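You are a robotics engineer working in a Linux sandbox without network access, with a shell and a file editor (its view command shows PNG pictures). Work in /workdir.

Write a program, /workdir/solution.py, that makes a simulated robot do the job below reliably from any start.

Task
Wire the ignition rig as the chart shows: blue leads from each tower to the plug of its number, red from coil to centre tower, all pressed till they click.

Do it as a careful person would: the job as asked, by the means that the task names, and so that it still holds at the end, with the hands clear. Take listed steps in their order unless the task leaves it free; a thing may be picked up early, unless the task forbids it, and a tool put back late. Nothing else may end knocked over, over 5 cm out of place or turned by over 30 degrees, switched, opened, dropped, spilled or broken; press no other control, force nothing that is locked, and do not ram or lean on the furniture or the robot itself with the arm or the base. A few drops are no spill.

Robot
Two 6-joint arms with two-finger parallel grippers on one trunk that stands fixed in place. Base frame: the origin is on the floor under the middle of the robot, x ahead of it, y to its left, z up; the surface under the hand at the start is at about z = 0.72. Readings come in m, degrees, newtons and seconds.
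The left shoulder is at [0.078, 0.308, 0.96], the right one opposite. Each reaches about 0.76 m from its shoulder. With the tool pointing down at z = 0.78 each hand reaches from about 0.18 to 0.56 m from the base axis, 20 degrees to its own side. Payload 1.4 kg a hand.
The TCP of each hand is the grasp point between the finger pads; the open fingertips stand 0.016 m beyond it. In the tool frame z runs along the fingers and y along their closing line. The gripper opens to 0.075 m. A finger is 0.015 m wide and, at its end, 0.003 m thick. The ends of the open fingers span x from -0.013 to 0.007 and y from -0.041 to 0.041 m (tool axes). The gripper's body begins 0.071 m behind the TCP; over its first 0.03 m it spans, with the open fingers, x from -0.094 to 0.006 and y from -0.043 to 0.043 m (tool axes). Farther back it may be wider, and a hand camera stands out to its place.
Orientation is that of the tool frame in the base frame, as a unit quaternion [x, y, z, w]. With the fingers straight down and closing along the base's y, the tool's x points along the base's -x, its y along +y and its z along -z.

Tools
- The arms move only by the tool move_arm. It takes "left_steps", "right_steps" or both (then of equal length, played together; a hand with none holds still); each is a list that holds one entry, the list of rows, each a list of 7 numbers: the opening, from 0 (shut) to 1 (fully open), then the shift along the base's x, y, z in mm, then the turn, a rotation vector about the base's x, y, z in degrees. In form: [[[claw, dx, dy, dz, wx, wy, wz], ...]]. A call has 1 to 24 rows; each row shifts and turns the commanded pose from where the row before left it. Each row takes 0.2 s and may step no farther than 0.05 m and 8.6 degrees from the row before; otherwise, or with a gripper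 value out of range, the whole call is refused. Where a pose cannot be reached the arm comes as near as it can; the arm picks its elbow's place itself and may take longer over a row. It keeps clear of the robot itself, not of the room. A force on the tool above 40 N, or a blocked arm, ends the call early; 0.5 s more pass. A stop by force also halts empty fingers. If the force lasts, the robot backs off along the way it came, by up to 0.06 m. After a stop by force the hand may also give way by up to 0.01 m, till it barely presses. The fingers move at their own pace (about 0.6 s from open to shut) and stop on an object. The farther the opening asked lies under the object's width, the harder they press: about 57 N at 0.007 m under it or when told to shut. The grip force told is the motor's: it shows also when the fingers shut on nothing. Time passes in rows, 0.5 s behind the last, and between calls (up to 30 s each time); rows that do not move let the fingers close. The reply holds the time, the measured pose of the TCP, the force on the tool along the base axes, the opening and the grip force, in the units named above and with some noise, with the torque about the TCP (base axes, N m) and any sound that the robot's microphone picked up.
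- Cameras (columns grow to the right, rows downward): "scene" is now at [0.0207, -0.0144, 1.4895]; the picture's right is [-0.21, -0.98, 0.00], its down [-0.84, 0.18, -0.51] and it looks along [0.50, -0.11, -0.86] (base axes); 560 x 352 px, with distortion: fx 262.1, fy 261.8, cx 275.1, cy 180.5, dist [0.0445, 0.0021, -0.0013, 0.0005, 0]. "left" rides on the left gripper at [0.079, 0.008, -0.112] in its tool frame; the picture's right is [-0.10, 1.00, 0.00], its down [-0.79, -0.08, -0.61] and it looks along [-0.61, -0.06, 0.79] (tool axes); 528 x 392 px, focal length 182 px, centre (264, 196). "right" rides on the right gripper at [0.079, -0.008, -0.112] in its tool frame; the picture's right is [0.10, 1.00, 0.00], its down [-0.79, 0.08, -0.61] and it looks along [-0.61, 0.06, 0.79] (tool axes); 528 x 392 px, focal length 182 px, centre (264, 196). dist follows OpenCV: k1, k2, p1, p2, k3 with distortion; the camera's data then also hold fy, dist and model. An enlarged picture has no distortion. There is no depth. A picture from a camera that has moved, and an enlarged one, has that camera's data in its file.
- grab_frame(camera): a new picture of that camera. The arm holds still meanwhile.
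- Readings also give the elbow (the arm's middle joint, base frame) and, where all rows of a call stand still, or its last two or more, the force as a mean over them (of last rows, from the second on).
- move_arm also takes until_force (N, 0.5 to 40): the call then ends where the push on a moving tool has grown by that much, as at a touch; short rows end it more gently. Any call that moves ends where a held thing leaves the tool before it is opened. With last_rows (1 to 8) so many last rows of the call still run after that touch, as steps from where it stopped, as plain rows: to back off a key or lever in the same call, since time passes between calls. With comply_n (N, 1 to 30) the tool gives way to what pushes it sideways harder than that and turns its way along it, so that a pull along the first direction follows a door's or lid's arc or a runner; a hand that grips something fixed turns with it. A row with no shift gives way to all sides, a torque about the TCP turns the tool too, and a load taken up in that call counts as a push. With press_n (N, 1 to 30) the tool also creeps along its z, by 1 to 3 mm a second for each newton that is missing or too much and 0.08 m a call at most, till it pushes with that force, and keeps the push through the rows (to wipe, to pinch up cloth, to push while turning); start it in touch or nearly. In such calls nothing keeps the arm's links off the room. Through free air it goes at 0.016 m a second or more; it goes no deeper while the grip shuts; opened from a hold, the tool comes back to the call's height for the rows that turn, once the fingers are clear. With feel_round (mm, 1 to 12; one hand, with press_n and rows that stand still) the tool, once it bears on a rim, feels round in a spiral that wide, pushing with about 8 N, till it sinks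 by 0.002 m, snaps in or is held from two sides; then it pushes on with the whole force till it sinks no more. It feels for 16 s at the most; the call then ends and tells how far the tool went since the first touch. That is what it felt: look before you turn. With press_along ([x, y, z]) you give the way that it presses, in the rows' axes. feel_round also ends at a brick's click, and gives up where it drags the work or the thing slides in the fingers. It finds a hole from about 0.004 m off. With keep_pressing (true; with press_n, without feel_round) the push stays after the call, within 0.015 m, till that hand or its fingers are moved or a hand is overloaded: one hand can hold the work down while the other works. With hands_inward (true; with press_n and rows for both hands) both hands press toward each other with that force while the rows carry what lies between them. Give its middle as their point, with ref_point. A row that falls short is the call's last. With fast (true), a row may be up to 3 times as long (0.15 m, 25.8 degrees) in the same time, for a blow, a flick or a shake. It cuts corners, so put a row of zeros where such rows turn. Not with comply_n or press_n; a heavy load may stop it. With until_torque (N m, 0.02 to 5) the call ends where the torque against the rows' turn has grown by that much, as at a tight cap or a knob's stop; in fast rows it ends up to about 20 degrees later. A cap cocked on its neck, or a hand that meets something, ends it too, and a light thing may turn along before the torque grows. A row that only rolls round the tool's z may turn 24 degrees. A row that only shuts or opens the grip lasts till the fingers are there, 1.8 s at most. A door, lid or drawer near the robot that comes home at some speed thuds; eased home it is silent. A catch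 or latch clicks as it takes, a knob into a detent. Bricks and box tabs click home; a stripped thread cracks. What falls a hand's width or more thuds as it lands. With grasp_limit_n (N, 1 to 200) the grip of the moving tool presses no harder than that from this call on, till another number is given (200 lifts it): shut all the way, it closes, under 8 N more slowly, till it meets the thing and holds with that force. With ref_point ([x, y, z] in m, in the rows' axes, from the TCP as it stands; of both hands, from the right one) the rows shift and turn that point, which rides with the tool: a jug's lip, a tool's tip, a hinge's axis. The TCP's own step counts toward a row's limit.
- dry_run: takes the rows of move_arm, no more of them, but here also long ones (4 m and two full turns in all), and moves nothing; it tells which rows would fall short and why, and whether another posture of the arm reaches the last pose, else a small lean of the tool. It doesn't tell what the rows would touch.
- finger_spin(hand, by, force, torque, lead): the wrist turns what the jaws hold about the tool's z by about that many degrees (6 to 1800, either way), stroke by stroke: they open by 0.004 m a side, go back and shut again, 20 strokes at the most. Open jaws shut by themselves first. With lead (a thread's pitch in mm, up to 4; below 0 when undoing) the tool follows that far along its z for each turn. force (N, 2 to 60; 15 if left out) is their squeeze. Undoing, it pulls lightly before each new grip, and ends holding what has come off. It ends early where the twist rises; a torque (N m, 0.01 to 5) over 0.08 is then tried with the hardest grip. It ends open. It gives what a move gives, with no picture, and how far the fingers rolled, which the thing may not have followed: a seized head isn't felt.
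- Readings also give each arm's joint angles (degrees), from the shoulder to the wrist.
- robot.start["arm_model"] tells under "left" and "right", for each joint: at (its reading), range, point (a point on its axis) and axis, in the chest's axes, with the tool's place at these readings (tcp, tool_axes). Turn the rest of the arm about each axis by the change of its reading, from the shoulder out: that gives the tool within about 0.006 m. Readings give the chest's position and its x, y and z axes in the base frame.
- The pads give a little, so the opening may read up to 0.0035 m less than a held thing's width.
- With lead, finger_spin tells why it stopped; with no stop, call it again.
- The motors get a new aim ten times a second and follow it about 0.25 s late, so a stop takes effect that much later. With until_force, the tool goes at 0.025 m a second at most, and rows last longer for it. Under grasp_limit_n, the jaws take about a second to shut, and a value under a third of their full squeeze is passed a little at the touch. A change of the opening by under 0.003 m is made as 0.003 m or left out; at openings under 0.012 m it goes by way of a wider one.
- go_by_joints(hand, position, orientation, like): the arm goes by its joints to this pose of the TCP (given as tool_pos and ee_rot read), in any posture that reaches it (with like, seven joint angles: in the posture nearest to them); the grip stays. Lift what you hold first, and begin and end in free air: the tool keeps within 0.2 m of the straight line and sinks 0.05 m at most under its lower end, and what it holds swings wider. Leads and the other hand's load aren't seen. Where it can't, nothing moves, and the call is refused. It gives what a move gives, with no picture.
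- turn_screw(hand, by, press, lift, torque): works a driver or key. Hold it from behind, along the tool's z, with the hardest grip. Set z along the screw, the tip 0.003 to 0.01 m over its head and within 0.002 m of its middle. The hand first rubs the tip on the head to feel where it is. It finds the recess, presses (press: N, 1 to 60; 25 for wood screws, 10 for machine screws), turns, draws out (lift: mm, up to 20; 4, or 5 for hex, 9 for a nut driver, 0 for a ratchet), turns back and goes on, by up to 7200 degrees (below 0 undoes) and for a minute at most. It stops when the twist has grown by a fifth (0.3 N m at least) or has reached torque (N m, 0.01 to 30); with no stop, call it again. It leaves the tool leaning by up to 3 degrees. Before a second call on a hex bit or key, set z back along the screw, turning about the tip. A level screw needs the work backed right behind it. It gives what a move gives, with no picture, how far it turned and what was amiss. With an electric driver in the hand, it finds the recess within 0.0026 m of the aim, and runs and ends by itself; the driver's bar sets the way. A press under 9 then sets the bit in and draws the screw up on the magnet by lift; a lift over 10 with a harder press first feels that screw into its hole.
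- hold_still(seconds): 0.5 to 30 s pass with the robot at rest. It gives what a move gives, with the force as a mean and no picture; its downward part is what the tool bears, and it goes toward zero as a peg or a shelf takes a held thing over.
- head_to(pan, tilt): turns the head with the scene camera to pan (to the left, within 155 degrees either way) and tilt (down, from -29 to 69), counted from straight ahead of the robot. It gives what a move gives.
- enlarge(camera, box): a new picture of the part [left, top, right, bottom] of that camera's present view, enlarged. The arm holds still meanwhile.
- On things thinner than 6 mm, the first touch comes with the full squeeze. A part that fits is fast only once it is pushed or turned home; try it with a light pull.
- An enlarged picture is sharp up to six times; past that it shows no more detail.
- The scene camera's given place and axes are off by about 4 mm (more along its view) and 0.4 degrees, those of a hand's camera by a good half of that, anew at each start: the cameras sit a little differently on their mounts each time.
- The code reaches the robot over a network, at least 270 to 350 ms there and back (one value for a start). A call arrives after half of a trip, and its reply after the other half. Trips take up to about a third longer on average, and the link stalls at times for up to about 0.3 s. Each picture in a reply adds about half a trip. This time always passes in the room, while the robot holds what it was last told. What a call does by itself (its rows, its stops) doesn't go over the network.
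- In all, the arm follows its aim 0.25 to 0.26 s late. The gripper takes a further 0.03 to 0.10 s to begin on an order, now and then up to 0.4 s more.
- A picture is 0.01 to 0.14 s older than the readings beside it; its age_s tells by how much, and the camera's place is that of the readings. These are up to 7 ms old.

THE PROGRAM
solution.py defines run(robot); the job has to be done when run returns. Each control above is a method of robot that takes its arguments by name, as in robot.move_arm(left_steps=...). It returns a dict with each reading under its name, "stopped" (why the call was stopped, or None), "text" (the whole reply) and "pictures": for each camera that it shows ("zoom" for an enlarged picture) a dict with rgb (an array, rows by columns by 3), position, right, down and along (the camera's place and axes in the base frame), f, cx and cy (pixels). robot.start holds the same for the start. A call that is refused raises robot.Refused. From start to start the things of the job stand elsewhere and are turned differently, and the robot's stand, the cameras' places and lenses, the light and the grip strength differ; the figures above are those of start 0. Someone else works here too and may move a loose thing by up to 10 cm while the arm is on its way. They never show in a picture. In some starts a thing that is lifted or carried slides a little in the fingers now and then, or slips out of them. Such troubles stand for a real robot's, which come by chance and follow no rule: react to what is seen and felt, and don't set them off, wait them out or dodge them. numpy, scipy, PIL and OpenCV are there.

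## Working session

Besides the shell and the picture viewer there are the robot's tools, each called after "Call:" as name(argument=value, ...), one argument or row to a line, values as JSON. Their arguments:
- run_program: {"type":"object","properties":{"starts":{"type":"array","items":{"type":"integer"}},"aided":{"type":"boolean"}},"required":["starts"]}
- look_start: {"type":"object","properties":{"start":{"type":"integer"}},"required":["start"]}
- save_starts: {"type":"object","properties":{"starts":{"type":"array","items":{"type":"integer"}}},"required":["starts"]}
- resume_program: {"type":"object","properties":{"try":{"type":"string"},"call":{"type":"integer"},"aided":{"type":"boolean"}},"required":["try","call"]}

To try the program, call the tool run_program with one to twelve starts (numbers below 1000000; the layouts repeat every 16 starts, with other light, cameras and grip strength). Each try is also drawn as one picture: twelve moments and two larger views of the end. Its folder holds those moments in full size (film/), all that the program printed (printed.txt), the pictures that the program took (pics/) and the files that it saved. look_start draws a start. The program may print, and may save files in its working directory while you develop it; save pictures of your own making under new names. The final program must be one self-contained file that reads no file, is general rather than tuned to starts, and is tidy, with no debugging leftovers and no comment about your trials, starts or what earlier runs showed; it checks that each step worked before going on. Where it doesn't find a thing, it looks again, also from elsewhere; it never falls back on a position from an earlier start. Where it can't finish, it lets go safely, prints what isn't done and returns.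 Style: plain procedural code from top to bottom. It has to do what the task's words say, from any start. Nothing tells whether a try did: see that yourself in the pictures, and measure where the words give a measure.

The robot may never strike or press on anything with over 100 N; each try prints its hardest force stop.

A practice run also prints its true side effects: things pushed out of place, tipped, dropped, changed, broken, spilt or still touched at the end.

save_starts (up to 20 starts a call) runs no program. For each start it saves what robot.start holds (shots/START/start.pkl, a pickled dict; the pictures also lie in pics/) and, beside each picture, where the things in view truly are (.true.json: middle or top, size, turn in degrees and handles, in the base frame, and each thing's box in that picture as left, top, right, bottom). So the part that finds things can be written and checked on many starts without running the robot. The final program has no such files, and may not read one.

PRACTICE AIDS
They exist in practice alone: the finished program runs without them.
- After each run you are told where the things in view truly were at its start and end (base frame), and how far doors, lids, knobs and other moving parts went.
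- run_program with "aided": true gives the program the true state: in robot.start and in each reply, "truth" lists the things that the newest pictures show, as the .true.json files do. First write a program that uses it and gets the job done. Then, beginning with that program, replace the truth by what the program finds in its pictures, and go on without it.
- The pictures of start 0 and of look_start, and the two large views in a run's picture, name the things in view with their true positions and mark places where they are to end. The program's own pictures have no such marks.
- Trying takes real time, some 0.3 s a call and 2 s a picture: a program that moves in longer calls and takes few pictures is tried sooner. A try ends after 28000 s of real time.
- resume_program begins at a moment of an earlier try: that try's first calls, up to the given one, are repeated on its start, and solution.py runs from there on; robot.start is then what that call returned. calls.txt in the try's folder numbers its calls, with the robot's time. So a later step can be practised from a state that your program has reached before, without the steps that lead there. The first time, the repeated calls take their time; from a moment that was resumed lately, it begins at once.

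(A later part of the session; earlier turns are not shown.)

```bash
cd /workdir && cat src/p7_plan.py src/p6_pick.py
```

```text
# ---------------------------------------------------------------- planning how the boots go in
# A grip is the tool's pose in the frame of the boot whose tail it holds.

GRIP_POINT = np.array([-0.0165, 0.0, -0.0045])
RELEASE_OPENING = 0.02
STIFFNESS = np.array([300.0, 300.0, 300.0, 11.0, 10.0, 9.0])  # of the joints, N m per radian
HEADINGS = np.radians(np.arange(-180, 180, 10))
LEANS, TILTS = (a.ravel() for a in np.meshgrid(np.radians(np.r_[-160:-60:20, -60:61:10, 80:181:20]), np.radians([-15, 0, 10, 20, 30])))
REGRIP_COST = 4.0
PAD = pose(np.eye(3), [-0.001, 0.0, 0.006])  # where the tail lies between the fingers
GRIPS = (pose(turn(0, LEANS) @ turn(1, -TILTS), GRIP_POINT - np.outer(0.003 * np.abs(TILTS) + 0.0017 * np.abs(np.sin(LEANS)), [1, 0, 0]))
         @ inverse(PAD))


def seated(name, angle):
    """Pose of a boot that is home in a socket, with its tail heading that way."""
    return frame(-UP, -heading(np.asarray(angle, float)), socket_place(name) + BARREL_BASE * UP)


def yielding(hand, q, point):
    """How far the joints must be aimed beyond q for each newton that a point of the tool is to push along x, y and z."""
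    T = forward(hand, q[..., None, :] + 1e-4 * np.eye(7, 6))
    places = dot(T[..., :3, :3], point[..., None, None, :]) + T[..., :3, 3]
    return (places[..., :6, :] - places[..., 6:, :]) / 1e-4 / STIFFNESS[:, None]


def pressing_costs(hand, T, point, width):
    """How awkward it is for a hand to press down with a point of its tool at the poses T."""
    q, point = joints_for(hand, T), np.broadcast_to(point, T.shape[:-2] + (3,))
    room = np.minimum(joint_room(hand, q), joint_room(hand, joints_for(hand, shifted(T, 0.04 * UP))))
    room = np.minimum(np.minimum(room, joint_room(hand, q - 25 * yielding(hand, q, point)[..., 2]) + 0.05), np.nan_to_num(q[..., 2]) - 0.38)
    good, cost = room > 0.06, np.full(room.shape, 99.0)
    if good.any():
        gaps = room_gaps(hand, q[good], width)
        body, fingers = gaps[:, 2 * len(FINGER_BALLS):].min(1), gaps[:, :2 * len(FINGER_BALLS)].min(1)
        strut = unit(point[good] + TCP_FROM_WRIST + [0, 0, 0.04])
        cost[good] = (12 * np.maximum(0.3 - room[good], 0) ** 2 + 12 * np.maximum(1.05 - q[good][:, 2], 0) ** 2
                      + 2.5 * (1 + dot(T[good][:, 2, :3], strut))
                      + 100 * np.maximum(0.025 - body, 0) + 250 * np.maximum(0.004 - fingers, 0)
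                      + 99 * ((body < 0.006) | (fingers < -0.002))
                      + 25 * np.maximum(0.008 - strand_gap(hand, q[good], width), 0))
    return cost


def seating_costs(hand, name, grips):
    """For each grip and heading of the tail, how awkward it is for the hand to put a boot into a socket."""
    boots = seated(name, HEADINGS)
    tail_gap = bench_distance(carry(boots, TAIL_END - np.outer([0, 0.012, 0.025], [1, 0, 0]))).min(1)
    slant = np.arccos(unit(PIN_TIP - (grips @ mount(hand))[:, :3, 3])[:, 2:])  # seen from straight above, the boot hides its pin
    return (pressing_costs(hand, boots @ grips[:, None], carry(inverse(grips), PIN_TIP)[:, None], RELEASE_OPENING)
            + 100 * np.maximum(0.014 - tail_gap, 0) + 99 * (tail_gap < 0.006)
            + 80 * np.maximum(0.6 - slant, 0) ** 2 + 15 * np.maximum(slant - 0.95, 0) ** 2)


def loop_shapes(names):
    """For each pair of tail headings, the curve that a lead's cable would roughly take, seen from above."""
    ways = heading(HEADINGS)[:, :2]
    a, b = (socket_place(name)[:2] - TAIL_END[0] * ways for name in names)
    t = np.linspace(0, 1, 25)[:, None]
    chord = (1 - t) ** 2 * (1 + 2 * t) * a[:, None, None] + t ** 2 * (3 - 2 * t) * b[:, None]
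    bulge = t * (1 - t) ** 2 * ways[:, None, None] + t ** 2 * (1 - t) * ways[:, None]
    size = np.full(chord.shape[:2] + (1, 1), 0.3)
    for _ in range(8):
        length = norm(np.diff(chord + size * bulge, axis=2)).sum(2)
        size = np.clip(size + 1.5 * (0.87 * CABLE_LENGTH - length)[..., None, None], 0.05, 1.2)
    return chord + size * bulge


def loop_costs(names):
    """For each pair of tail headings, how sharply the cable bends and how near it comes to free sockets and loose leads."""
    curves = loop_shapes(names)
    steps = np.diff(curves, axis=2)
    bends = np.arccos(np.clip(dot(unit(steps[:, :, 1:]), unit(steps[:, :, :-1])), -1, 1))
    cost = 0.004 * np.minimum(bends ** 2 / np.maximum(norm(steps[:, :, 1:]), 0.008), 150).sum(2)
    for name in SOCKETS:
        if name not in S.plugged:
            part = {names[0]: slice(8, None), names[1]: slice(-8)}.get(name, slice(None))
            nearest = norm(curves[:, :, part] - socket_place(name)[:2]).min(2)
            cost = cost + (0.8 if name in ("coil", "centre tower") else 2.0) * np.exp(-(nearest / 0.028) ** 2)
    loose = S.loose[np.abs(to_rig(S.loose)[:, 1]) > 0.16, :2]
    return cost + 0.2 * np.exp(-(cKDTree(loose).query(curves)[0] / 0.02) ** 2).sum(2).clip(max=5)


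def weigh_loops(plan):
    """Note what each course of the cable costs, with the loose leads lying as they do now."""
    leftward = socket_place(plan.names[1])[1] - socket_place(plan.names[0])[1]
    loop = loop_costs(plan.names)
    plan.loop = np.array([loop + 10 * max(leftward, 0), loop.T + 10 * max(-leftward, 0)])


def make_plan(names, colour):
    """Costs of all the ways to put in one lead, for both ways to share its sockets out between the hands."""
    plan = SimpleNamespace(names=names, colour=colour, shares=[dict(zip(SIDE, pair)) for pair in (names, names[::-1])])
    plan.clearings = plan.given_up = plan.regrips = 0
    plan.seating = {hand: np.array([seating_costs(hand, share[hand], GRIPS) for share in plan.shares]) for hand in SIDE}
    plan.failed = {name: np.zeros(len(HEADINGS)) for name in names}
    weigh_loops(plan)
    return plan


def off_heading(angle):
    """How far each of the headings is from an angle."""
    return np.abs((HEADINGS - angle + np.pi) % (2 * np.pi) - np.pi)


def tail_heading(B):
    return np.arctan2(-B[1, 0], -B[0, 0])


def hand_costs(plan, hand):
    """For each share and heading of the tail, the cost of a hand's part: with the grip that it has, and with a new one."""
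    costs = np.full((2, 2, len(HEADINGS)), 99.0)
    for k, share in enumerate(plan.shares):
        name = share[hand]
        if name in S.plugged:
            costs[0, k] *= (off_heading(tail_heading(S.plugged[name])) > 0.09) | (hand in S.held)
            continue
        if hand in S.held:
            costs[0, k] = plan.failed[name] + seating_costs(hand, name, inverse(S.held[hand])[None])[0]
        again = (REGRIP_COST + 1.5 * plan.regrips) * (hand in S.held)
        costs[1, k] = 0.5 * plan.failed[name] + plan.seating[hand][k].min(0) + again
    return costs


def heading_costs(plan):
    """Cost for each share and each pair of tail headings (left, right)."""
    return plan.loop + hand_costs(plan, "left").min(0)[:, :, None] + hand_costs(plan, "right").min(0)[:, None]


def best_seating(plan):
    """The cheapest way to go on: its cost, and for each hand the socket, the tail's heading and whether it must grip anew."""
    cost = heading_costs(plan)
    k, *ways = index = np.unravel_index(cost.argmin(), cost.shape)
    return SimpleNamespace(cost=cost.min(), index=index, sockets=plan.shares[k], angles=dict(zip(SIDE, HEADINGS[ways])),
                           anew=[hand for hand, way in zip(SIDE, ways) if hand in S.held and hand_costs(plan, hand)[:, k, way].argmin()])


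def grip_costs(plan, hand, most=REGRIP_COST):
    """For each of the grips that a hand may take, how much more than the best one it costs to go on with."""
    own = hand_costs(plan, hand)
    others = heading_costs(plan).min(2 if hand == "left" else 1) - own.min(0) + own[1] - plan.seating[hand].min(1)
    cost = (plan.seating[hand] + others[:, None]).min((0, 2)).reshape(len(set(TILTS)), -1)
    cost = np.minimum(cost - cost.min(), most)
    cost = (0.5 * cost + 0.5 * ndimage.uniform_filter(cost, 3, mode="nearest")).ravel() + 2 * (TILTS - 0.2) ** 2
    cost = cost + 0.7 * np.maximum(np.abs(LEANS) - 1.3, 0)
    return cost - cost.min()


# ---------------------------------------------------------------- picking a lead up by its cable

PICK_OPENING = 0.018
FINGERTIPS = np.array([[x, y * (PICK_OPENING / 2 + 0.001), 0.016] for x in (-0.007, 0.005) for y in (-1, 1)])


def backed(T, distance):
    """The tool's pose drawn back along its fingers."""
    return shifted(T, -np.asarray(distance)[..., None] * T[..., :3, 2])


def holds_cable(hand):
    return 0.0025 < opening(hand) < 0.0075


def pinch_poses(line):
    """Ways to pinch a cable, as tool poses, their places on the line and their costs."""
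    k, sign, tilt, lean = (a.ravel() for a in np.meshgrid(
        np.arange(2, len(line) - 2), (1, -1), np.radians([-20, 0, 15, 30, 42]), np.radians([-36, -18, 0, 18, 36])))
    along = unit(line[k + 2] - line[k - 2])
    T = frame(-UP, sign[:, None] * along, line[k]) @ pose(turn(0, lean) @ turn(1, -tilt), np.zeros(3))
    T = T @ pose(np.eye(3), [0.001, 0, -0.007])
    sunk = np.maximum(-0.0035 - bench_distance(carry(T, FINGERTIPS)).min(-1), 0) / -T[:, 2, 2]
    from_end = STEP * np.minimum(k, len(line) - 1 - k)
    beside = bench_distance(carry(backed(T, sunk), FINGERTIPS * [1, 1.1, 1]) + 0.008 * UP).min(-1)
    cost = (0.6 * tilt ** 2 + 2.2 * lean ** 2 + 3 * along[:, 2] ** 2 + 60 * sunk + 450 * np.maximum(0.11 - from_end, 0) ** 2
            + 500 * np.maximum(0.004 - beside, 0) + 2 * (beside < 0))
    good = (sunk < 0.0085) & (np.abs(along[:, 2]) < 0.75)
    return backed(T, sunk)[good], k[good], cost[good]


def best_pinch(line, others, region):
    """The cheapest way to pinch a cable within a region without meeting the others: its cost, the hand and the pose."""
    T, k, cost = pinch_poses(line)
    cost = cost + 99 * (~region(line[k]) | (norm(line[k, None] - S.strands) < 0.009).any(1))
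    ends = np.vstack([boot_places(other) for other in [line] + others])
    cost = cost + 60 * np.maximum(0.04 - norm(line[k, None] - ends).min(1), 0)
    points = np.vstack([line] + others)
    local = carry(inverse(T), points)
    near = box_distance(np.abs(local[..., 0] + 0.002) - 0.008, np.abs(local[..., 1]) - PICK_OPENING / 2 - 0.003, local[..., 2] - 0.016)
    near[:, :len(line)][np.abs(np.arange(len(line)) - k[:, None]) < 8] = 1
    cost = cost + 250 * np.maximum(0.012 - near.min(1), 0)
    cost = cost + 1.5 * sum(norm(line[k] - place) < 0.025 for place in S.missed)
    best = (np.inf, None, None)
    for hand in SIDE:
        q, above = joints_for(hand, T), joints_for(hand, backed(T, 0.055))
        room = np.minimum(np.minimum(joint_room(hand, q), joint_room(hand, above)), q[:, 2] - 0.4)
        index = np.flatnonzero(room > 0.05)
        total = cost[index] + 2 * np.maximum(0.25 - room[index], 0)
        index, total = index[np.argsort(total)[:400]], np.sort(total)[:400]
        if len(index):
            gaps = room_gaps(hand, q[index], PICK_OPENING)
            body, fingers = gaps[:, 2 * len(FINGER_BALLS):].min(1), gaps[:, :2 * len(FINGER_BALLS)].min(1)
            shanks = gaps[:, :2 * len(FINGER_BALLS)][:, np.tile(FINGER_BALLS[:, 2] < 0, 2)].min(1)
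            total = (total + 60 * np.maximum(0.025 - body, 0) + 400 * np.maximum(0.005 - shanks, 0)
                     + 99 * ((body < 0.008) | (fingers < -0.006)))
            total = total + 40 * np.maximum(0.015 - strand_gap(hand, q[index], PICK_OPENING), 0)
            if total.min() < best[0]:
                best = (total.min(), hand, T[index[total.argmin()]])
    return best


def boot_places(line):
    """About where the boots lie that a traced cable ends in."""
    return np.array([line[end] + 0.02 * unit(line[end] - line[near]) for end, near in ((0, 2), (-1, -3))])


def covers(other, line):
    """From 0 to 1, how surely another cable lies across a lead; one under it, which its pins may rake up, counts less."""
    apart, to_boots = denser(other)[:, None] - line, denser(other)[:, None] - boot_places(line)
    crossing = norm(apart[..., :2]) < 0.005
    return max(0.2 + 0.8 * (apart[crossing][:, 2].max() > 0.003) if crossing.any() else 0,
               0.7 * ((norm(to_boots[..., :2]) < 0.022) & (to_boots[..., 2] > 0.002)).any())


def on_rig(points):
    """From 0 to 1, how likely it is that plugged cables will come to lie over the points."""
    x, y, _ = np.moveaxis(to_rig(points), -1, 0)
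    return np.clip(1 - box_distance(np.abs(x - 0.02) - 0.14, np.abs(y) - 0.14, -1.0) / 0.04, 0, 1)


def is_plugged(line):
    tails = [carry(B, TAIL_END) for B in S.plugged.values()]
    if any(norm(line - tail).min() < 0.015 for tail in tails):
        return True
    return len(S.strands) > 0 and np.mean(cKDTree(S.strands).query(line)[0] < 0.006) > 0.5


def lift_by_cable(hand, T, lines, colour):
    """Pinch the cable at the tool's pose T, after a close look at where it lies now, and lift it."""
    S.claw[hand] = PICK_OPENING
    if not travel({hand: joints_for(hand, backed(T, 0.055))}):
        return False
    glide({hand: backed(T, 0.035)})
    settle(hand, backed(T, 0.035), tolerance=0.002)
    points = np.vstack(lines)
    points = points[norm(points - T[:3, 3]) < 0.04]
    view = look(hand, points, 0.02)
    steps = np.arange(-0.01, 0.0101, 0.001)
    shifts = (steps[:, None, None] * T[:3, 1] + steps[::2, None] * T[:3, 0]).reshape(-1, 3)
    score = cable_score([view], [ridge(view, colour)], points + shifts[:, None]).clip(-0.2).mean(1)
    k = (score - 2000 * dot(shifts, shifts)).argmax()
    if score[k] < 0.3:
        return False
    T = shifted(T, shifts[k] * [1, 1, 0])
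    settle(hand, backed(T, 0.02), tolerance=0.0015)
    glide({hand: T}, 0.04, until_force=20)
    set_grip(hand, 0.0)
    if holds_cable(hand):
        glide({hand: shifted(T, 0.03 * UP)}, 0.04)
    if holds_cable(hand):
        return True
    S.missed.append(T[:3, 3])
    set_grip(hand, PICK_OPENING)
    glide({hand: backed(T, 0.055)})
    return False


def pick_options(found, colour, region):
    """The ways to pick a loose lead of a colour, or one of the other colour that lies on such a lead."""
    lines = [(kind, line) for kind in found for line in found[kind]]
    loose = np.array([len(line) > (10 if kind == "blue" else 22) and not is_plugged(line) for kind, line in lines])
    wanted = loose & [kind == colour for kind, _ in lines]
    cover = np.array([[other is not line and covers(other, line) for _, other in lines] for _, line in lines], float)
    urge = loose * [0.5 * on_rig(line).max() + 1.3 * on_rig(line).mean() + 3 * (norm(line[:, None, :2] - S.in_the_way[:, :2]) < 0.045).any()
                    for _, line in lines]
    options = []
    for k, (kind, line) in enumerate(lines):
        frees = wanted & (cover[:, k] > 0.5)
        if wanted[k] or (loose[k] and len(line) > 30 and (frees.any() or urge[k] > 0.9)):
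            cost, hand, T = best_pinch(line, [other for _, other in lines if other is not line], region)
            cost += (4.5 * cover[k].sum() + 12 * max(0.27 - STEP * len(line), 0) - 2.5 * max(urge[k], (urge * frees).max())
                     + (kind != colour) * (2 + 1.5 * S.moved_aside))
            if cost < 50:
                options.append(SimpleNamespace(cost=cost, hand=hand, pose=T, colour=kind, line=line))
    return options


def pick_from(centre, half, colour):
    """Pick the lead that is easiest to get from a patch of the bench. Gives the pick, or None."""
    looker = min(SIDE, key=lambda hand: norm(centre[:2] - [0.06, 0.3 * SIDE[hand]]))
    views = survey(looker, centre, half)

    def in_patch(points):
        return (np.abs(points[..., :2] - centre[:2]) < half + 0.03).all(-1) & (points[..., 2] > TABLE_Z) & (points[..., 2] < 0.9)

    found = {kind: trace_cables(views, kind, in_patch) for kind in ("blue", "red")}
    options = pick_options(found, colour, in_patch) if found[colour] else []
    keep('pick', views, found, options)
    say('options', [(o.colour[0], round(o.cost, 1)) for o in options])
    if not options:
        return None
    pick = min(options, key=lambda option: option.cost)
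    S.loose = S.loose[cKDTree(pick.line[:, :2]).query(S.loose[:, :2])[0] > 0.012]
    rest(OTHER[pick.hand])
    return pick if lift_by_cable(pick.hand, pick.pose, found[pick.colour], pick.colour) else None
```

```bash
cd /workdir && cat src/p3_move.py src/dev_tail.py src/e14.py t77.py lg3.sh lg.sh
```

```text
# ---------------------------------------------------------------- moving

USUAL_REST = np.radians([-40.0, -20.0, 100.0, 60.0, 90.0, 0.0])


def take_readings(reply):
    S.last = reply
    S.read = {hand: pose(Rotation.from_quat(reply[hand + "_ee_rot"]).as_matrix(), reply[hand + "_tool_pos"]) for hand in SIDE}


def call(name, **arguments):
    reply = getattr(S.robot, name)(**arguments)
    if "time_s" in reply:
        take_readings(reply)
    S.clicks += "snap" in str(reply.get("heard"))
    S.pops += "pop" in str(reply.get("heard"))
    return reply


def read_pose(hand):
    return S.read[hand]


def joints(hand):
    """The true joint angles of an arm."""
    q = joints_for(hand, read_pose(hand))
    if np.isnan(q).any():
        q = np.radians(S.last[hand + "_joint angles"])[[0, 1, 3, 4, 5, 6]]
    return q + joint_error(hand, gravity_load(hand, q), S.calibration)


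def tool(hand):
    """The true pose of a hand's tool."""
    return forward(hand, joints(hand))


def opening(hand):
    return S.last[hand + "_opening"]


def as_read(hand, q):
    """The tool's pose as the robot reads it at the true joint angles q."""
    return forward(hand, q - joint_error(hand, gravity_load(hand, q - S.calibration[OFFSETS[hand]]), S.calibration))


def play(paths, origin=None, **options):
    """Send each hand through its list of poses (as read), one to a row. Gives the reason for a stop, or None.

    The rows start from the measured pose, or from origin where the robot is known to aim elsewhere.
    """
    length = max(len(path) for path in paths.values())
    steps = {}
    for hand, path in paths.items():
        poses = np.array([read_pose(hand) if origin is None else origin] + list(path) + [path[-1]] * (length - len(path)))
        shifts = np.diff(poses[:, :3, 3], axis=0) * 1000
        turns = np.degrees(rotvec(poses[1:, :3, :3] @ np.swapaxes(poses[:-1, :3, :3], -1, -2)))
        claw = np.full((length, 1), np.clip(S.claw[hand] / FULL_OPENING, 0, 1))
        steps[hand + "_steps"] = np.hstack([claw, shifts, turns])
    parts = 1 + np.max([np.maximum(norm(rows[:, 1:4]) / 45, norm(rows[:, 4:]) / 8) for rows in steps.values()], 0).astype(int)
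    for key, rows in steps.items():
        steps[key] = np.repeat(np.c_[rows[:, 0], rows[:, 1:] / parts[:, None]], parts, 0).round(4).tolist()
    for first in range(0, parts.sum(), 24):
        reply = call("move_arm", **{key: [rows[first:first + 24]] for key, rows in steps.items()}, **options)
        if reply["stopped"]:
            return reply["stopped"]
    return None


def stay(hand, rows=1, **options):
    return play({hand: [read_pose(hand)] * rows}, **options)


def wait(seconds):
    call("hold_still", seconds=max(0.5, seconds))


def set_grip(hand, width, **options):
    S.claw[hand] = width
    stay(hand, **options)


def eased(count):
    """Fractions of a way for so many rows, slow at both ends."""
    t = np.arange(1, count + 1) / count
    return 0.4 * t + 0.6 * t * t * (3 - 2 * t)


def between(A, B, fractions):
    """Poses on the straight way from A to B."""
    t = np.asarray(fractions)[:, None]
    return pose(rotation(t * rotvec(B[:3, :3] @ A[:3, :3].T)) @ A[:3, :3], A[:3, 3] + t * (B[:3, 3] - A[:3, 3]))


def glide(goals, speed=0.1, **options):
    """Move the tools in straight lines to true poses."""
    ways = {hand: (read_pose(hand), as_read(hand, joints_for(hand, T))) for hand, T in goals.items()}
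    if any(np.isnan(B).any() for _, B in ways.values()):
        return "out of reach"
    count = max(max(norm(B[:3, 3] - A[:3, 3]) / (0.2 * speed), norm(rotvec(B[:3, :3] @ A[:3, :3].T)) / min(0.1, 1.2 * speed))
                for A, B in ways.values())
    return play({hand: between(A, B, eased(int(count) + 1)) for hand, (A, B) in ways.items()}, **options)


def settle(hand, T, point=np.zeros(3), tolerance=0.001, tries=4):
    """Correct the aim until a point of the tool has come to rest where the true pose T has it."""
    goal = as_read(hand, joints_for(hand, T))
    if np.isnan(goal).any():
        return False
    for attempt in range(tries + 1):
        now = read_pose(hand)
        shift, twist = carry(goal, point) - carry(now, point), rotvec(goal[:3, :3] @ now[:3, :3].T)
        if norm(shift) < tolerance and norm(twist) < 0.035:
            return True
        if attempt == tries or norm(shift) > 0.03 or norm(twist) > 0.25:
            return False
        R = rotation(0.5 * twist) @ now[:3, :3]
        if play({hand: [pose(R, carry(now, point) + 0.7 * shift - R @ point)]}):
            return False


def reach_for(hand, q, places, point=np.zeros(3)):
    """The joint angles q with shoulder and elbow changed so that a point of the tool comes to the places."""
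    q = q.copy()
    for _ in range(4):
        p = carry(forward(hand, q[:, None] + 1e-4 * np.eye(4, 6) * [1, 1, 1, 0, 0, 0]), point)
        J = (p[:, :3] - p[:, 3:]) / 1e-4
        q[:, :3] += np.linalg.solve(J @ np.swapaxes(J, 1, 2) + 1e-4 * np.eye(3), J @ (places - p[:, 3])[..., None])[..., 0]
    return q


def way_points(way, step, straight):
    """Configurations of both arms (rows of 2 x 6 angles) on a way through the given ones."""
    pieces = [np.linspace(a, b, int(np.abs(b - a).max() / step) + 2) for a, b in zip(way, way[1:])]
    for piece in pieces if straight else []:
        for k, hand in enumerate(SIDE):
            piece[:, k] = reach_for(hand, piece[:, k], np.linspace(*forward(hand, piece[[0, -1], k])[:, :3, 3], len(piece)))
    return np.concatenate([pieces[0][:1]] + [piece[1:] for piece in pieces])


def strand_gap(hand, q, width):
    """Gap between an arm and the cables that are already plugged."""
    if not len(S.strands):
        return np.ones(q.shape[:-1])
    centres, radii = arm_balls(hand, q, width)
    return (cKDTree(S.strands).query(centres, distance_upper_bound=0.12)[0].clip(max=1) - radii).min(-1)


def way_lack(way, moving, extra):
    """How much room a way of both arms lacks, beyond what its two ends lack."""
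    q = way_points(way, 0.07, extra is not None)
    width = {hand: max(opening(hand), S.claw[hand]) for hand in SIDE}
    gaps = [1.5 * (arms_gap("left", q[:, 0], width["left"], q[:, 1], width["right"]) - 0.03)]
    for k, hand in enumerate(SIDE):
        if hand in moving:
            gaps.append(room_gaps(hand, q[:, k], width[hand]).min(-1) - 0.035)
            gaps.append(strand_gap(hand, q[:, k], width[hand]) - 0.02)
            gaps.append(0.3 * np.minimum(joint_room(hand, q[:, k]), q[:, k, 2] - 0.3) - 0.01)
    if extra:
        gaps += list(extra(dict(zip(SIDE, (q[:, 0], q[:, 1])))))
    gaps, gone = np.array(gaps), np.r_[0, np.cumsum(np.abs(np.diff(q, axis=0)).max((1, 2)))]
    allowed = np.minimum(0, np.minimum(gaps[:, :1] + 0.05 * gone, gaps[:, -1:] + 0.05 * (gone[-1] - gone)))
    lack = np.maximum(allowed - gaps - 0.004, 0)
    return lack.max() + lack.sum(0).mean()


def find_way(start, end, moving, extra):
    """The least lack of room on a way from start to end, and the configurations of both arms on that way."""
    free = np.array([[hand in moving] for hand in SIDE])
    best = trial = (way_lack([start, end], moving, extra), [start, end])
    for attempt in range(600):
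        if best[0] <= 0.00002 * max(attempt - 50, 0):
            break
        phase = attempt % 150
        if phase < 35 or len(trial[1]) == 2:
            spread = 0.1 + 0.014 * min(phase, 35)
            vias = [start + (t + S.random.normal(0, spread / 3, (2, 1))) * (end - start) - [0, spread, spread / 2, 0, 0, 0]
                    + S.random.normal(0, spread, (2, 6)) for t in ((0.5,) if attempt < 14 else (0.25, 0.75))]
        else:
            vias = [q + S.random.normal(0, S.random.uniform(0.05, 0.35), (2, 6)) * (S.random.random((2, 6)) < 0.4) for q in trial[1][1:-1]]
        way = [start] + [np.where(free, np.clip(q, JOINT_LOW + 0.1, JOINT_HIGH - 0.1), start) for q in vias] + [end]
        lack = way_lack(way, moving, extra)
        if lack < trial[0] or phase == 0:
            trial = (lack, way)
        best = min(best, trial, key=lambda found: found[0])
    for _ in range(25 * (len(best[1]) > 2)):  # shorten the detour
        way = np.array(best[1])
        way[1:-1] += S.random.uniform(0, 0.3, (1, 2, 6)) * (np.linspace(start, end, len(way)) - way)[1:-1]
        best = min((way_lack(way, moving, extra), way), best, key=lambda found: found[0])
    say('   way', attempt, round(best[0], 3)) if attempt > 60 else 0
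    return best


def travel(goals, speed=0.2, extra=None, most_lack=0.02, **options):
    """Move to true joint angles on a way that keeps clear of things, and back again if something bars it.

    With a load, extra(q) gives its gaps, and the TCPs go in straight pieces.
    """
    start = np.array([joints(hand) for hand in SIDE])
    end = np.array([goals.get(hand, start[k]) for k, hand in enumerate(SIDE)])
    lack, way = (np.inf, None) if np.isnan(end).any() else find_way(start, end, goals, extra)
    if lack > most_lack:
        S.trail = (np.array([start, start]), list(goals))
        return False
    S.trail = (way_points(way, 0.005, extra is not None), list(goals))
    if run_along(*S.trail, speed, **options):
        return all(norm(joints(hand) - q) < 0.3 for hand, q in goals.items())
    S.stops += 1
    retrace()
    return False


def run_along(q, hands, speed, **options):
    """Move the hands through densely spaced configurations. Gives whether they got to the end."""
    poses = {hand: as_read(hand, q[:, k]) for k, hand in enumerate(SIDE) if hand in hands}
    cost = np.max([np.maximum(norm(np.diff(T[:, :3, 3], axis=0)) / (0.2 * min(speed, 0.17)),
                              norm(rotvec(T[1:, :3, :3] @ np.swapaxes(T[:-1, :3, :3], -1, -2))) / min(0.1, 0.8 * speed))
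                   for T in poses.values()], 0)
    cost = np.r_[0, np.cumsum(cost)]
    rows = np.minimum(np.searchsorted(cost, eased(int(cost[-1]) + 2) * cost[-1] - 1e-9), len(q) - 1)
    return not play({hand: T[rows] for hand, T in poses.items()}, **options)


def retrace():
    """Go back along the last way, which frees whatever was caught on it."""
    q, hands = S.trail
    reached = norm(q - [joints(hand) for hand in SIDE]).sum(1).argmin()
    say('retrace', reached, len(q))
    return run_along(q[max(reached, 1)::-1], hands, 0.1)


def choose_rests():
    """For each arm a high posture that leaves the scene camera a free view of the bench."""
    bench = carry(rig_pose(), [[x, y, 0.73] for x in (-0.14, 0.05, 0.3) for y in np.arange(-0.33, 0.4, 0.06)])
    for hand in SIDE:
        q = np.clip(USUAL_REST + S.random.normal(0, 0.3, (400, 6)) * [1.3, 0.6, 1, 1, 0.5, 0], JOINT_LOW + 0.15, JOINT_HIGH - 0.15)
        q = q[(room_gaps(hand, q, FULL_OPENING).min(-1) > 0.045) & (q[:, 1] > -0.65)]
        centres, radii = arm_balls(hand, q, FULL_OPENING)
        gap = sight_gap(camera_now("scene")[:3, 3], bench, centres[:, None], radii).min(-1)
        S.rest[hand] = q[(np.minimum(gap, 0.02) - 0.02 * norm(q - USUAL_REST)).argmax()]


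def rest(*hands):
    return all([travel({hand: S.rest[hand]}) for hand in hands if norm(joints(hand) - S.rest[hand]) > 0.1])


def begin(robot):
    S.robot = robot
    take_readings(robot.start)
    S.random = np.random.default_rng(0)
    S.calibration = np.zeros(len(CALIBRATION_SPREAD))
    S.calibration[0] = 0.5
    S.covariance = np.diag(CALIBRATION_SPREAD ** 2)
    S.claw = {hand: FULL_OPENING for hand in SIDE}
    S.rest = {hand: USUAL_REST for hand in SIDE}
    S.hand_view = make_view("left", robot.start["pictures"]["left"])
    S.chart = (0.23, 0.0, 0.0, 0.3)
    S.plugged = {}
    S.held = {}
    S.clicks = S.pops = S.stops = 0
    S.missed = []
    S.strands = S.loose = S.in_the_way = np.zeros((0, 3))
    S.moved_aside = 0

# ================= development only
import pickle, os, time, sys, glob
np.set_printoptions(precision=4, suppress=True, linewidth=200)
_call = call
LIMIT = 1e9
class Enough(Exception): pass
DEV = SimpleNamespace(n=0, log=[], t0=time.process_time())
def call(name, **arguments):
    if S.last['time_s'] > LIMIT: say('TIME'); raise Enough()
    r = _call(name, **arguments); DEV.n += 1
    if r.get('stopped'): say('STOP', r['stopped'].split('hand)')[-1][:70])
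    known = ('left', 'right', 'time_s', 'chest', 'head', 'stopped', 'text', 'pictures', 'truth')
    extra = {a: b for a, b in r.items() if not a.startswith(known + ('stops so',)) and 'times' not in a and a != 'taken'}
    if extra: say(str(extra)[:200])
    if r.get('stopped') and 'blocked' in r['stopped']: keep('blocked')
    return r
def say(*a):
    import re
    t = re.sub(r'np\.\w+\(([^)]*)\)', r'\1', ' '.join(str(x) for x in a)).replace("'", '')
    print('[%d %.0fs cpu%.0f]' % (DEV.n, S.last['time_s'], time.process_time() - DEV.t0), t, flush=True, file=open('log.txt', 'a'))
def checkpoint(tag='', **more):
    d = {k: v for k, v in vars(S).items() if k != 'robot'}; d['last'] = {a: b for a, b in S.last.items() if a != 'pictures'}
    pickle.dump((d, more), open('ck_%04d%s.pkl' % (DEV.n, tag), 'wb')); say('checkpoint', tag)
def restore(robot, path):
    d, more = pickle.load(open(glob.glob('/workdir/runs/' + path + '*.pkl')[0], 'rb')); vars(S).update(d); S.robot = robot
    DEV.n = int(path.split('ck_')[1][:4])
    return more
def savelog(): pickle.dump(DEV.log, open('log.pkl', 'wb'))
def auto(robot):
    for f in sorted(glob.glob('/workdir/runs/*/ck_*.pkl'), reverse=True):
        d, more = pickle.load(open(f, 'rb'))
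        if abs(d['last']['time_s'] - robot.start['time_s']) < 3 and all(np.allclose(d['last'][h + '_tool_pos'], robot.start[h + '_tool_pos'], atol=6e-4) for h in SIDE):
            S.pops = S.stops = 0; S.in_the_way = np.zeros((0, 3)); vars(S).update(d); S.robot = robot; take_readings(robot.start); DEV.n = int(f.split('ck_')[1][:4]); print('restored', f)
            return more
    raise RuntimeError('no checkpoint')
def keep(tag, *things):
    def strip(x):
        if isinstance(x, (list, tuple)): return type(x)(strip(y) for y in x)
        if isinstance(x, SimpleNamespace): return SimpleNamespace(**{k: v for k, v in vars(x).items() if k != 'colours'})
        return x
    st = {k: v for k, v in vars(S).items() if k not in ('robot', 'scene', 'hand_view')}; st['last'] = {a: b for a, b in S.last.items() if a != 'pictures'}
    pickle.dump((strip(things), st), open('keep_%04d_%s.pkl' % (DEV.n, tag), 'wb'))
def F(h): return np.array(S.last.get(h + '_mean force', S.last[h + '_force']))
_wire = wire
def wire(names, colour):
    import traceback
    for _ in range(4):
        try: return _wire(names, colour)
        except Enough: raise
        except Exception:
            say('CRASH', traceback.format_exc()[-900:]); DEV.crashes = getattr(DEV, 'crashes', 0) + 1
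            if DEV.crashes > 2: raise Enough()
    return False
_run = run
def run(robot):
    try:
        if robot.start['time_s'] > 1:
            more = auto(robot)
            if ONE: wire(more['names'], colour_at(more['names'][0]))
            else: wire_all()
            rest(*SIDE)
        else: _run(robot)
    except Enough: pass
    print('plugged', len(S.plugged), 'time', int(S.last['time_s']), 'calls', DEV.n)
ONE = False
ONE = False
LIMIT = 2900
from lib import *
import re
def cover(view,B,hole):
    free=np.ones(view.rgb.shape[:2],np.float32)
    for _,surface,_ in BOOT_PARTS: cv2.fillConvexPoly(free,cv2.convexHull(project(view,carry(B,surface)).astype(np.int32)),0)
    x,y=np.meshgrid(*[np.arange(-9,9.1,0.5)*0.001]*2); m=np.hypot(x,y)<0.009
    out=[]
    for z in (0.003,0.010):
        px=project(view,hole+np.c_[x[m],y[m],0*x[m]+z]); f=sample(free,px)
        out.append(((sample(colours(view)['blue'],px)>0.4)*f).sum()/m.sum())
    return out
for run in sys.argv[1:] if __name__=="__main__" else []:
  for d in sorted(glob.glob(f'runs/{run}_start*')):
    line=''
    for l in open(d+'/log.txt'):
        n=int(l[1:l.index(' ')]) if l[0]=='[' else 0
        m=re.search(r'\] seat (left|right) (\w+) (\w+)',l)
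        if m:
            if flag if line else 0: print(d[5:],line)
            line='@%d '%n+m[1][0]+m[2][0].upper()+m[3][0]+':'; flag=False
        if re.search(r'\]\s+(pin|land)',l):
            view,B,found=kept(d+'/keep_%04d_pin.pkl'%n)
            name=min(SOCKETS,key=lambda s:norm(socket_place(s)-found))
            c=cover(view,B,found); line+=' %s%d/%d'%('L' if 'land' in l else '',100*c[0],100*c[1]); flag|=max(c)>0.03
        if 'ENTER False' in l: line+=' EF'
        m=re.search(r'push (\d+)',l)
        if m and int(m[1])>=27: line+=' p'+m[1]; flag=True
        if 'snap' in l: line+=' *'
    if line and flag: print(d[5:],line)
#!/bin/bash
r=$1; shift
for s in "$@"; do echo -n "== $s:"; ./lg.sh $r $s | grep -E 'take cost|\] seat|ENTER|eased|regrip|take (None|tang|lost|no)|closed|JOB|\] pick|lay down|STOP|retrace|EMPTY|pop|lost|CRASH|leant|thud|caught|gone|\] press|TIME' | sed -E 's/^\[([0-9]+) ([0-9]+)s\] (JOB|pick|seat [lr]|STOP|take tang|take no|regrip|CRASH|lost)/ @\1 \3/; s/^\[([0-9]+) ([0-9]+)s\]//; s/left/L/g; s/right/R/g; s/take cost /t/; s/ *eased (.).*/e\1/; s/seat failed (.)[a-z]* (.).*/FAIL\1\2/; s/\{the (.)[a-z]* ([a-z ]*) leant on something, up to ([0-9]+).*/lean\1\3/; s/: the force on the tool changed.*/ touch/; s/ False \[[^]]*\]//; s/ True \[[^]]*\]/g/; s/False/F/g; s/True/T/g; s/ *eased (.).*/e\1/; s/\.0([,}])/\1/g; s/\. / /g; s/take None/OK/; s/closed 0.0(09|10|11).*//; s/ENTER /E/; s/JOB \(\(?(tower|coil) ?(.).*/JOB\2/; s/pick \[[^]]*\]/pick/; s/: the force on the tool passed its limit at//; s/ \(the read.*//; s/, blue//; s/lay down.*/lay/; s/press [a-z]+ [0-9a-z]* ?([0-9.]+)$/p\1/; s/ cost / /; s/\{L: ([-0-9]+), R: ([-0-9]+)\}/\1,\2/; s/\[ ?([-0-9]+) [^]]*\.\]$/l\1/; s/seated \[.*/u/; s/tower /T/; s/plug /P/; s/seat ([LR]) /\1/' | tr -d '\n';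 echo; done
#!/bin/bash
D='   boot |checkpoint|   follow|   grip|heard|first touch'
grep -v -E "${3:-$D}" /workdir/runs/$1_start$2/log.txt | sed -E 's/ cpu[0-9]*\]/]/; s/ +/ /g; s/np.float64\(([^)]*)\)/\1/g; s/stopped in row [0-9]+ \([a-z]+ hand\)//; s/; the commanded pose.*//' | tr -d "'" | cut -c1-130
```

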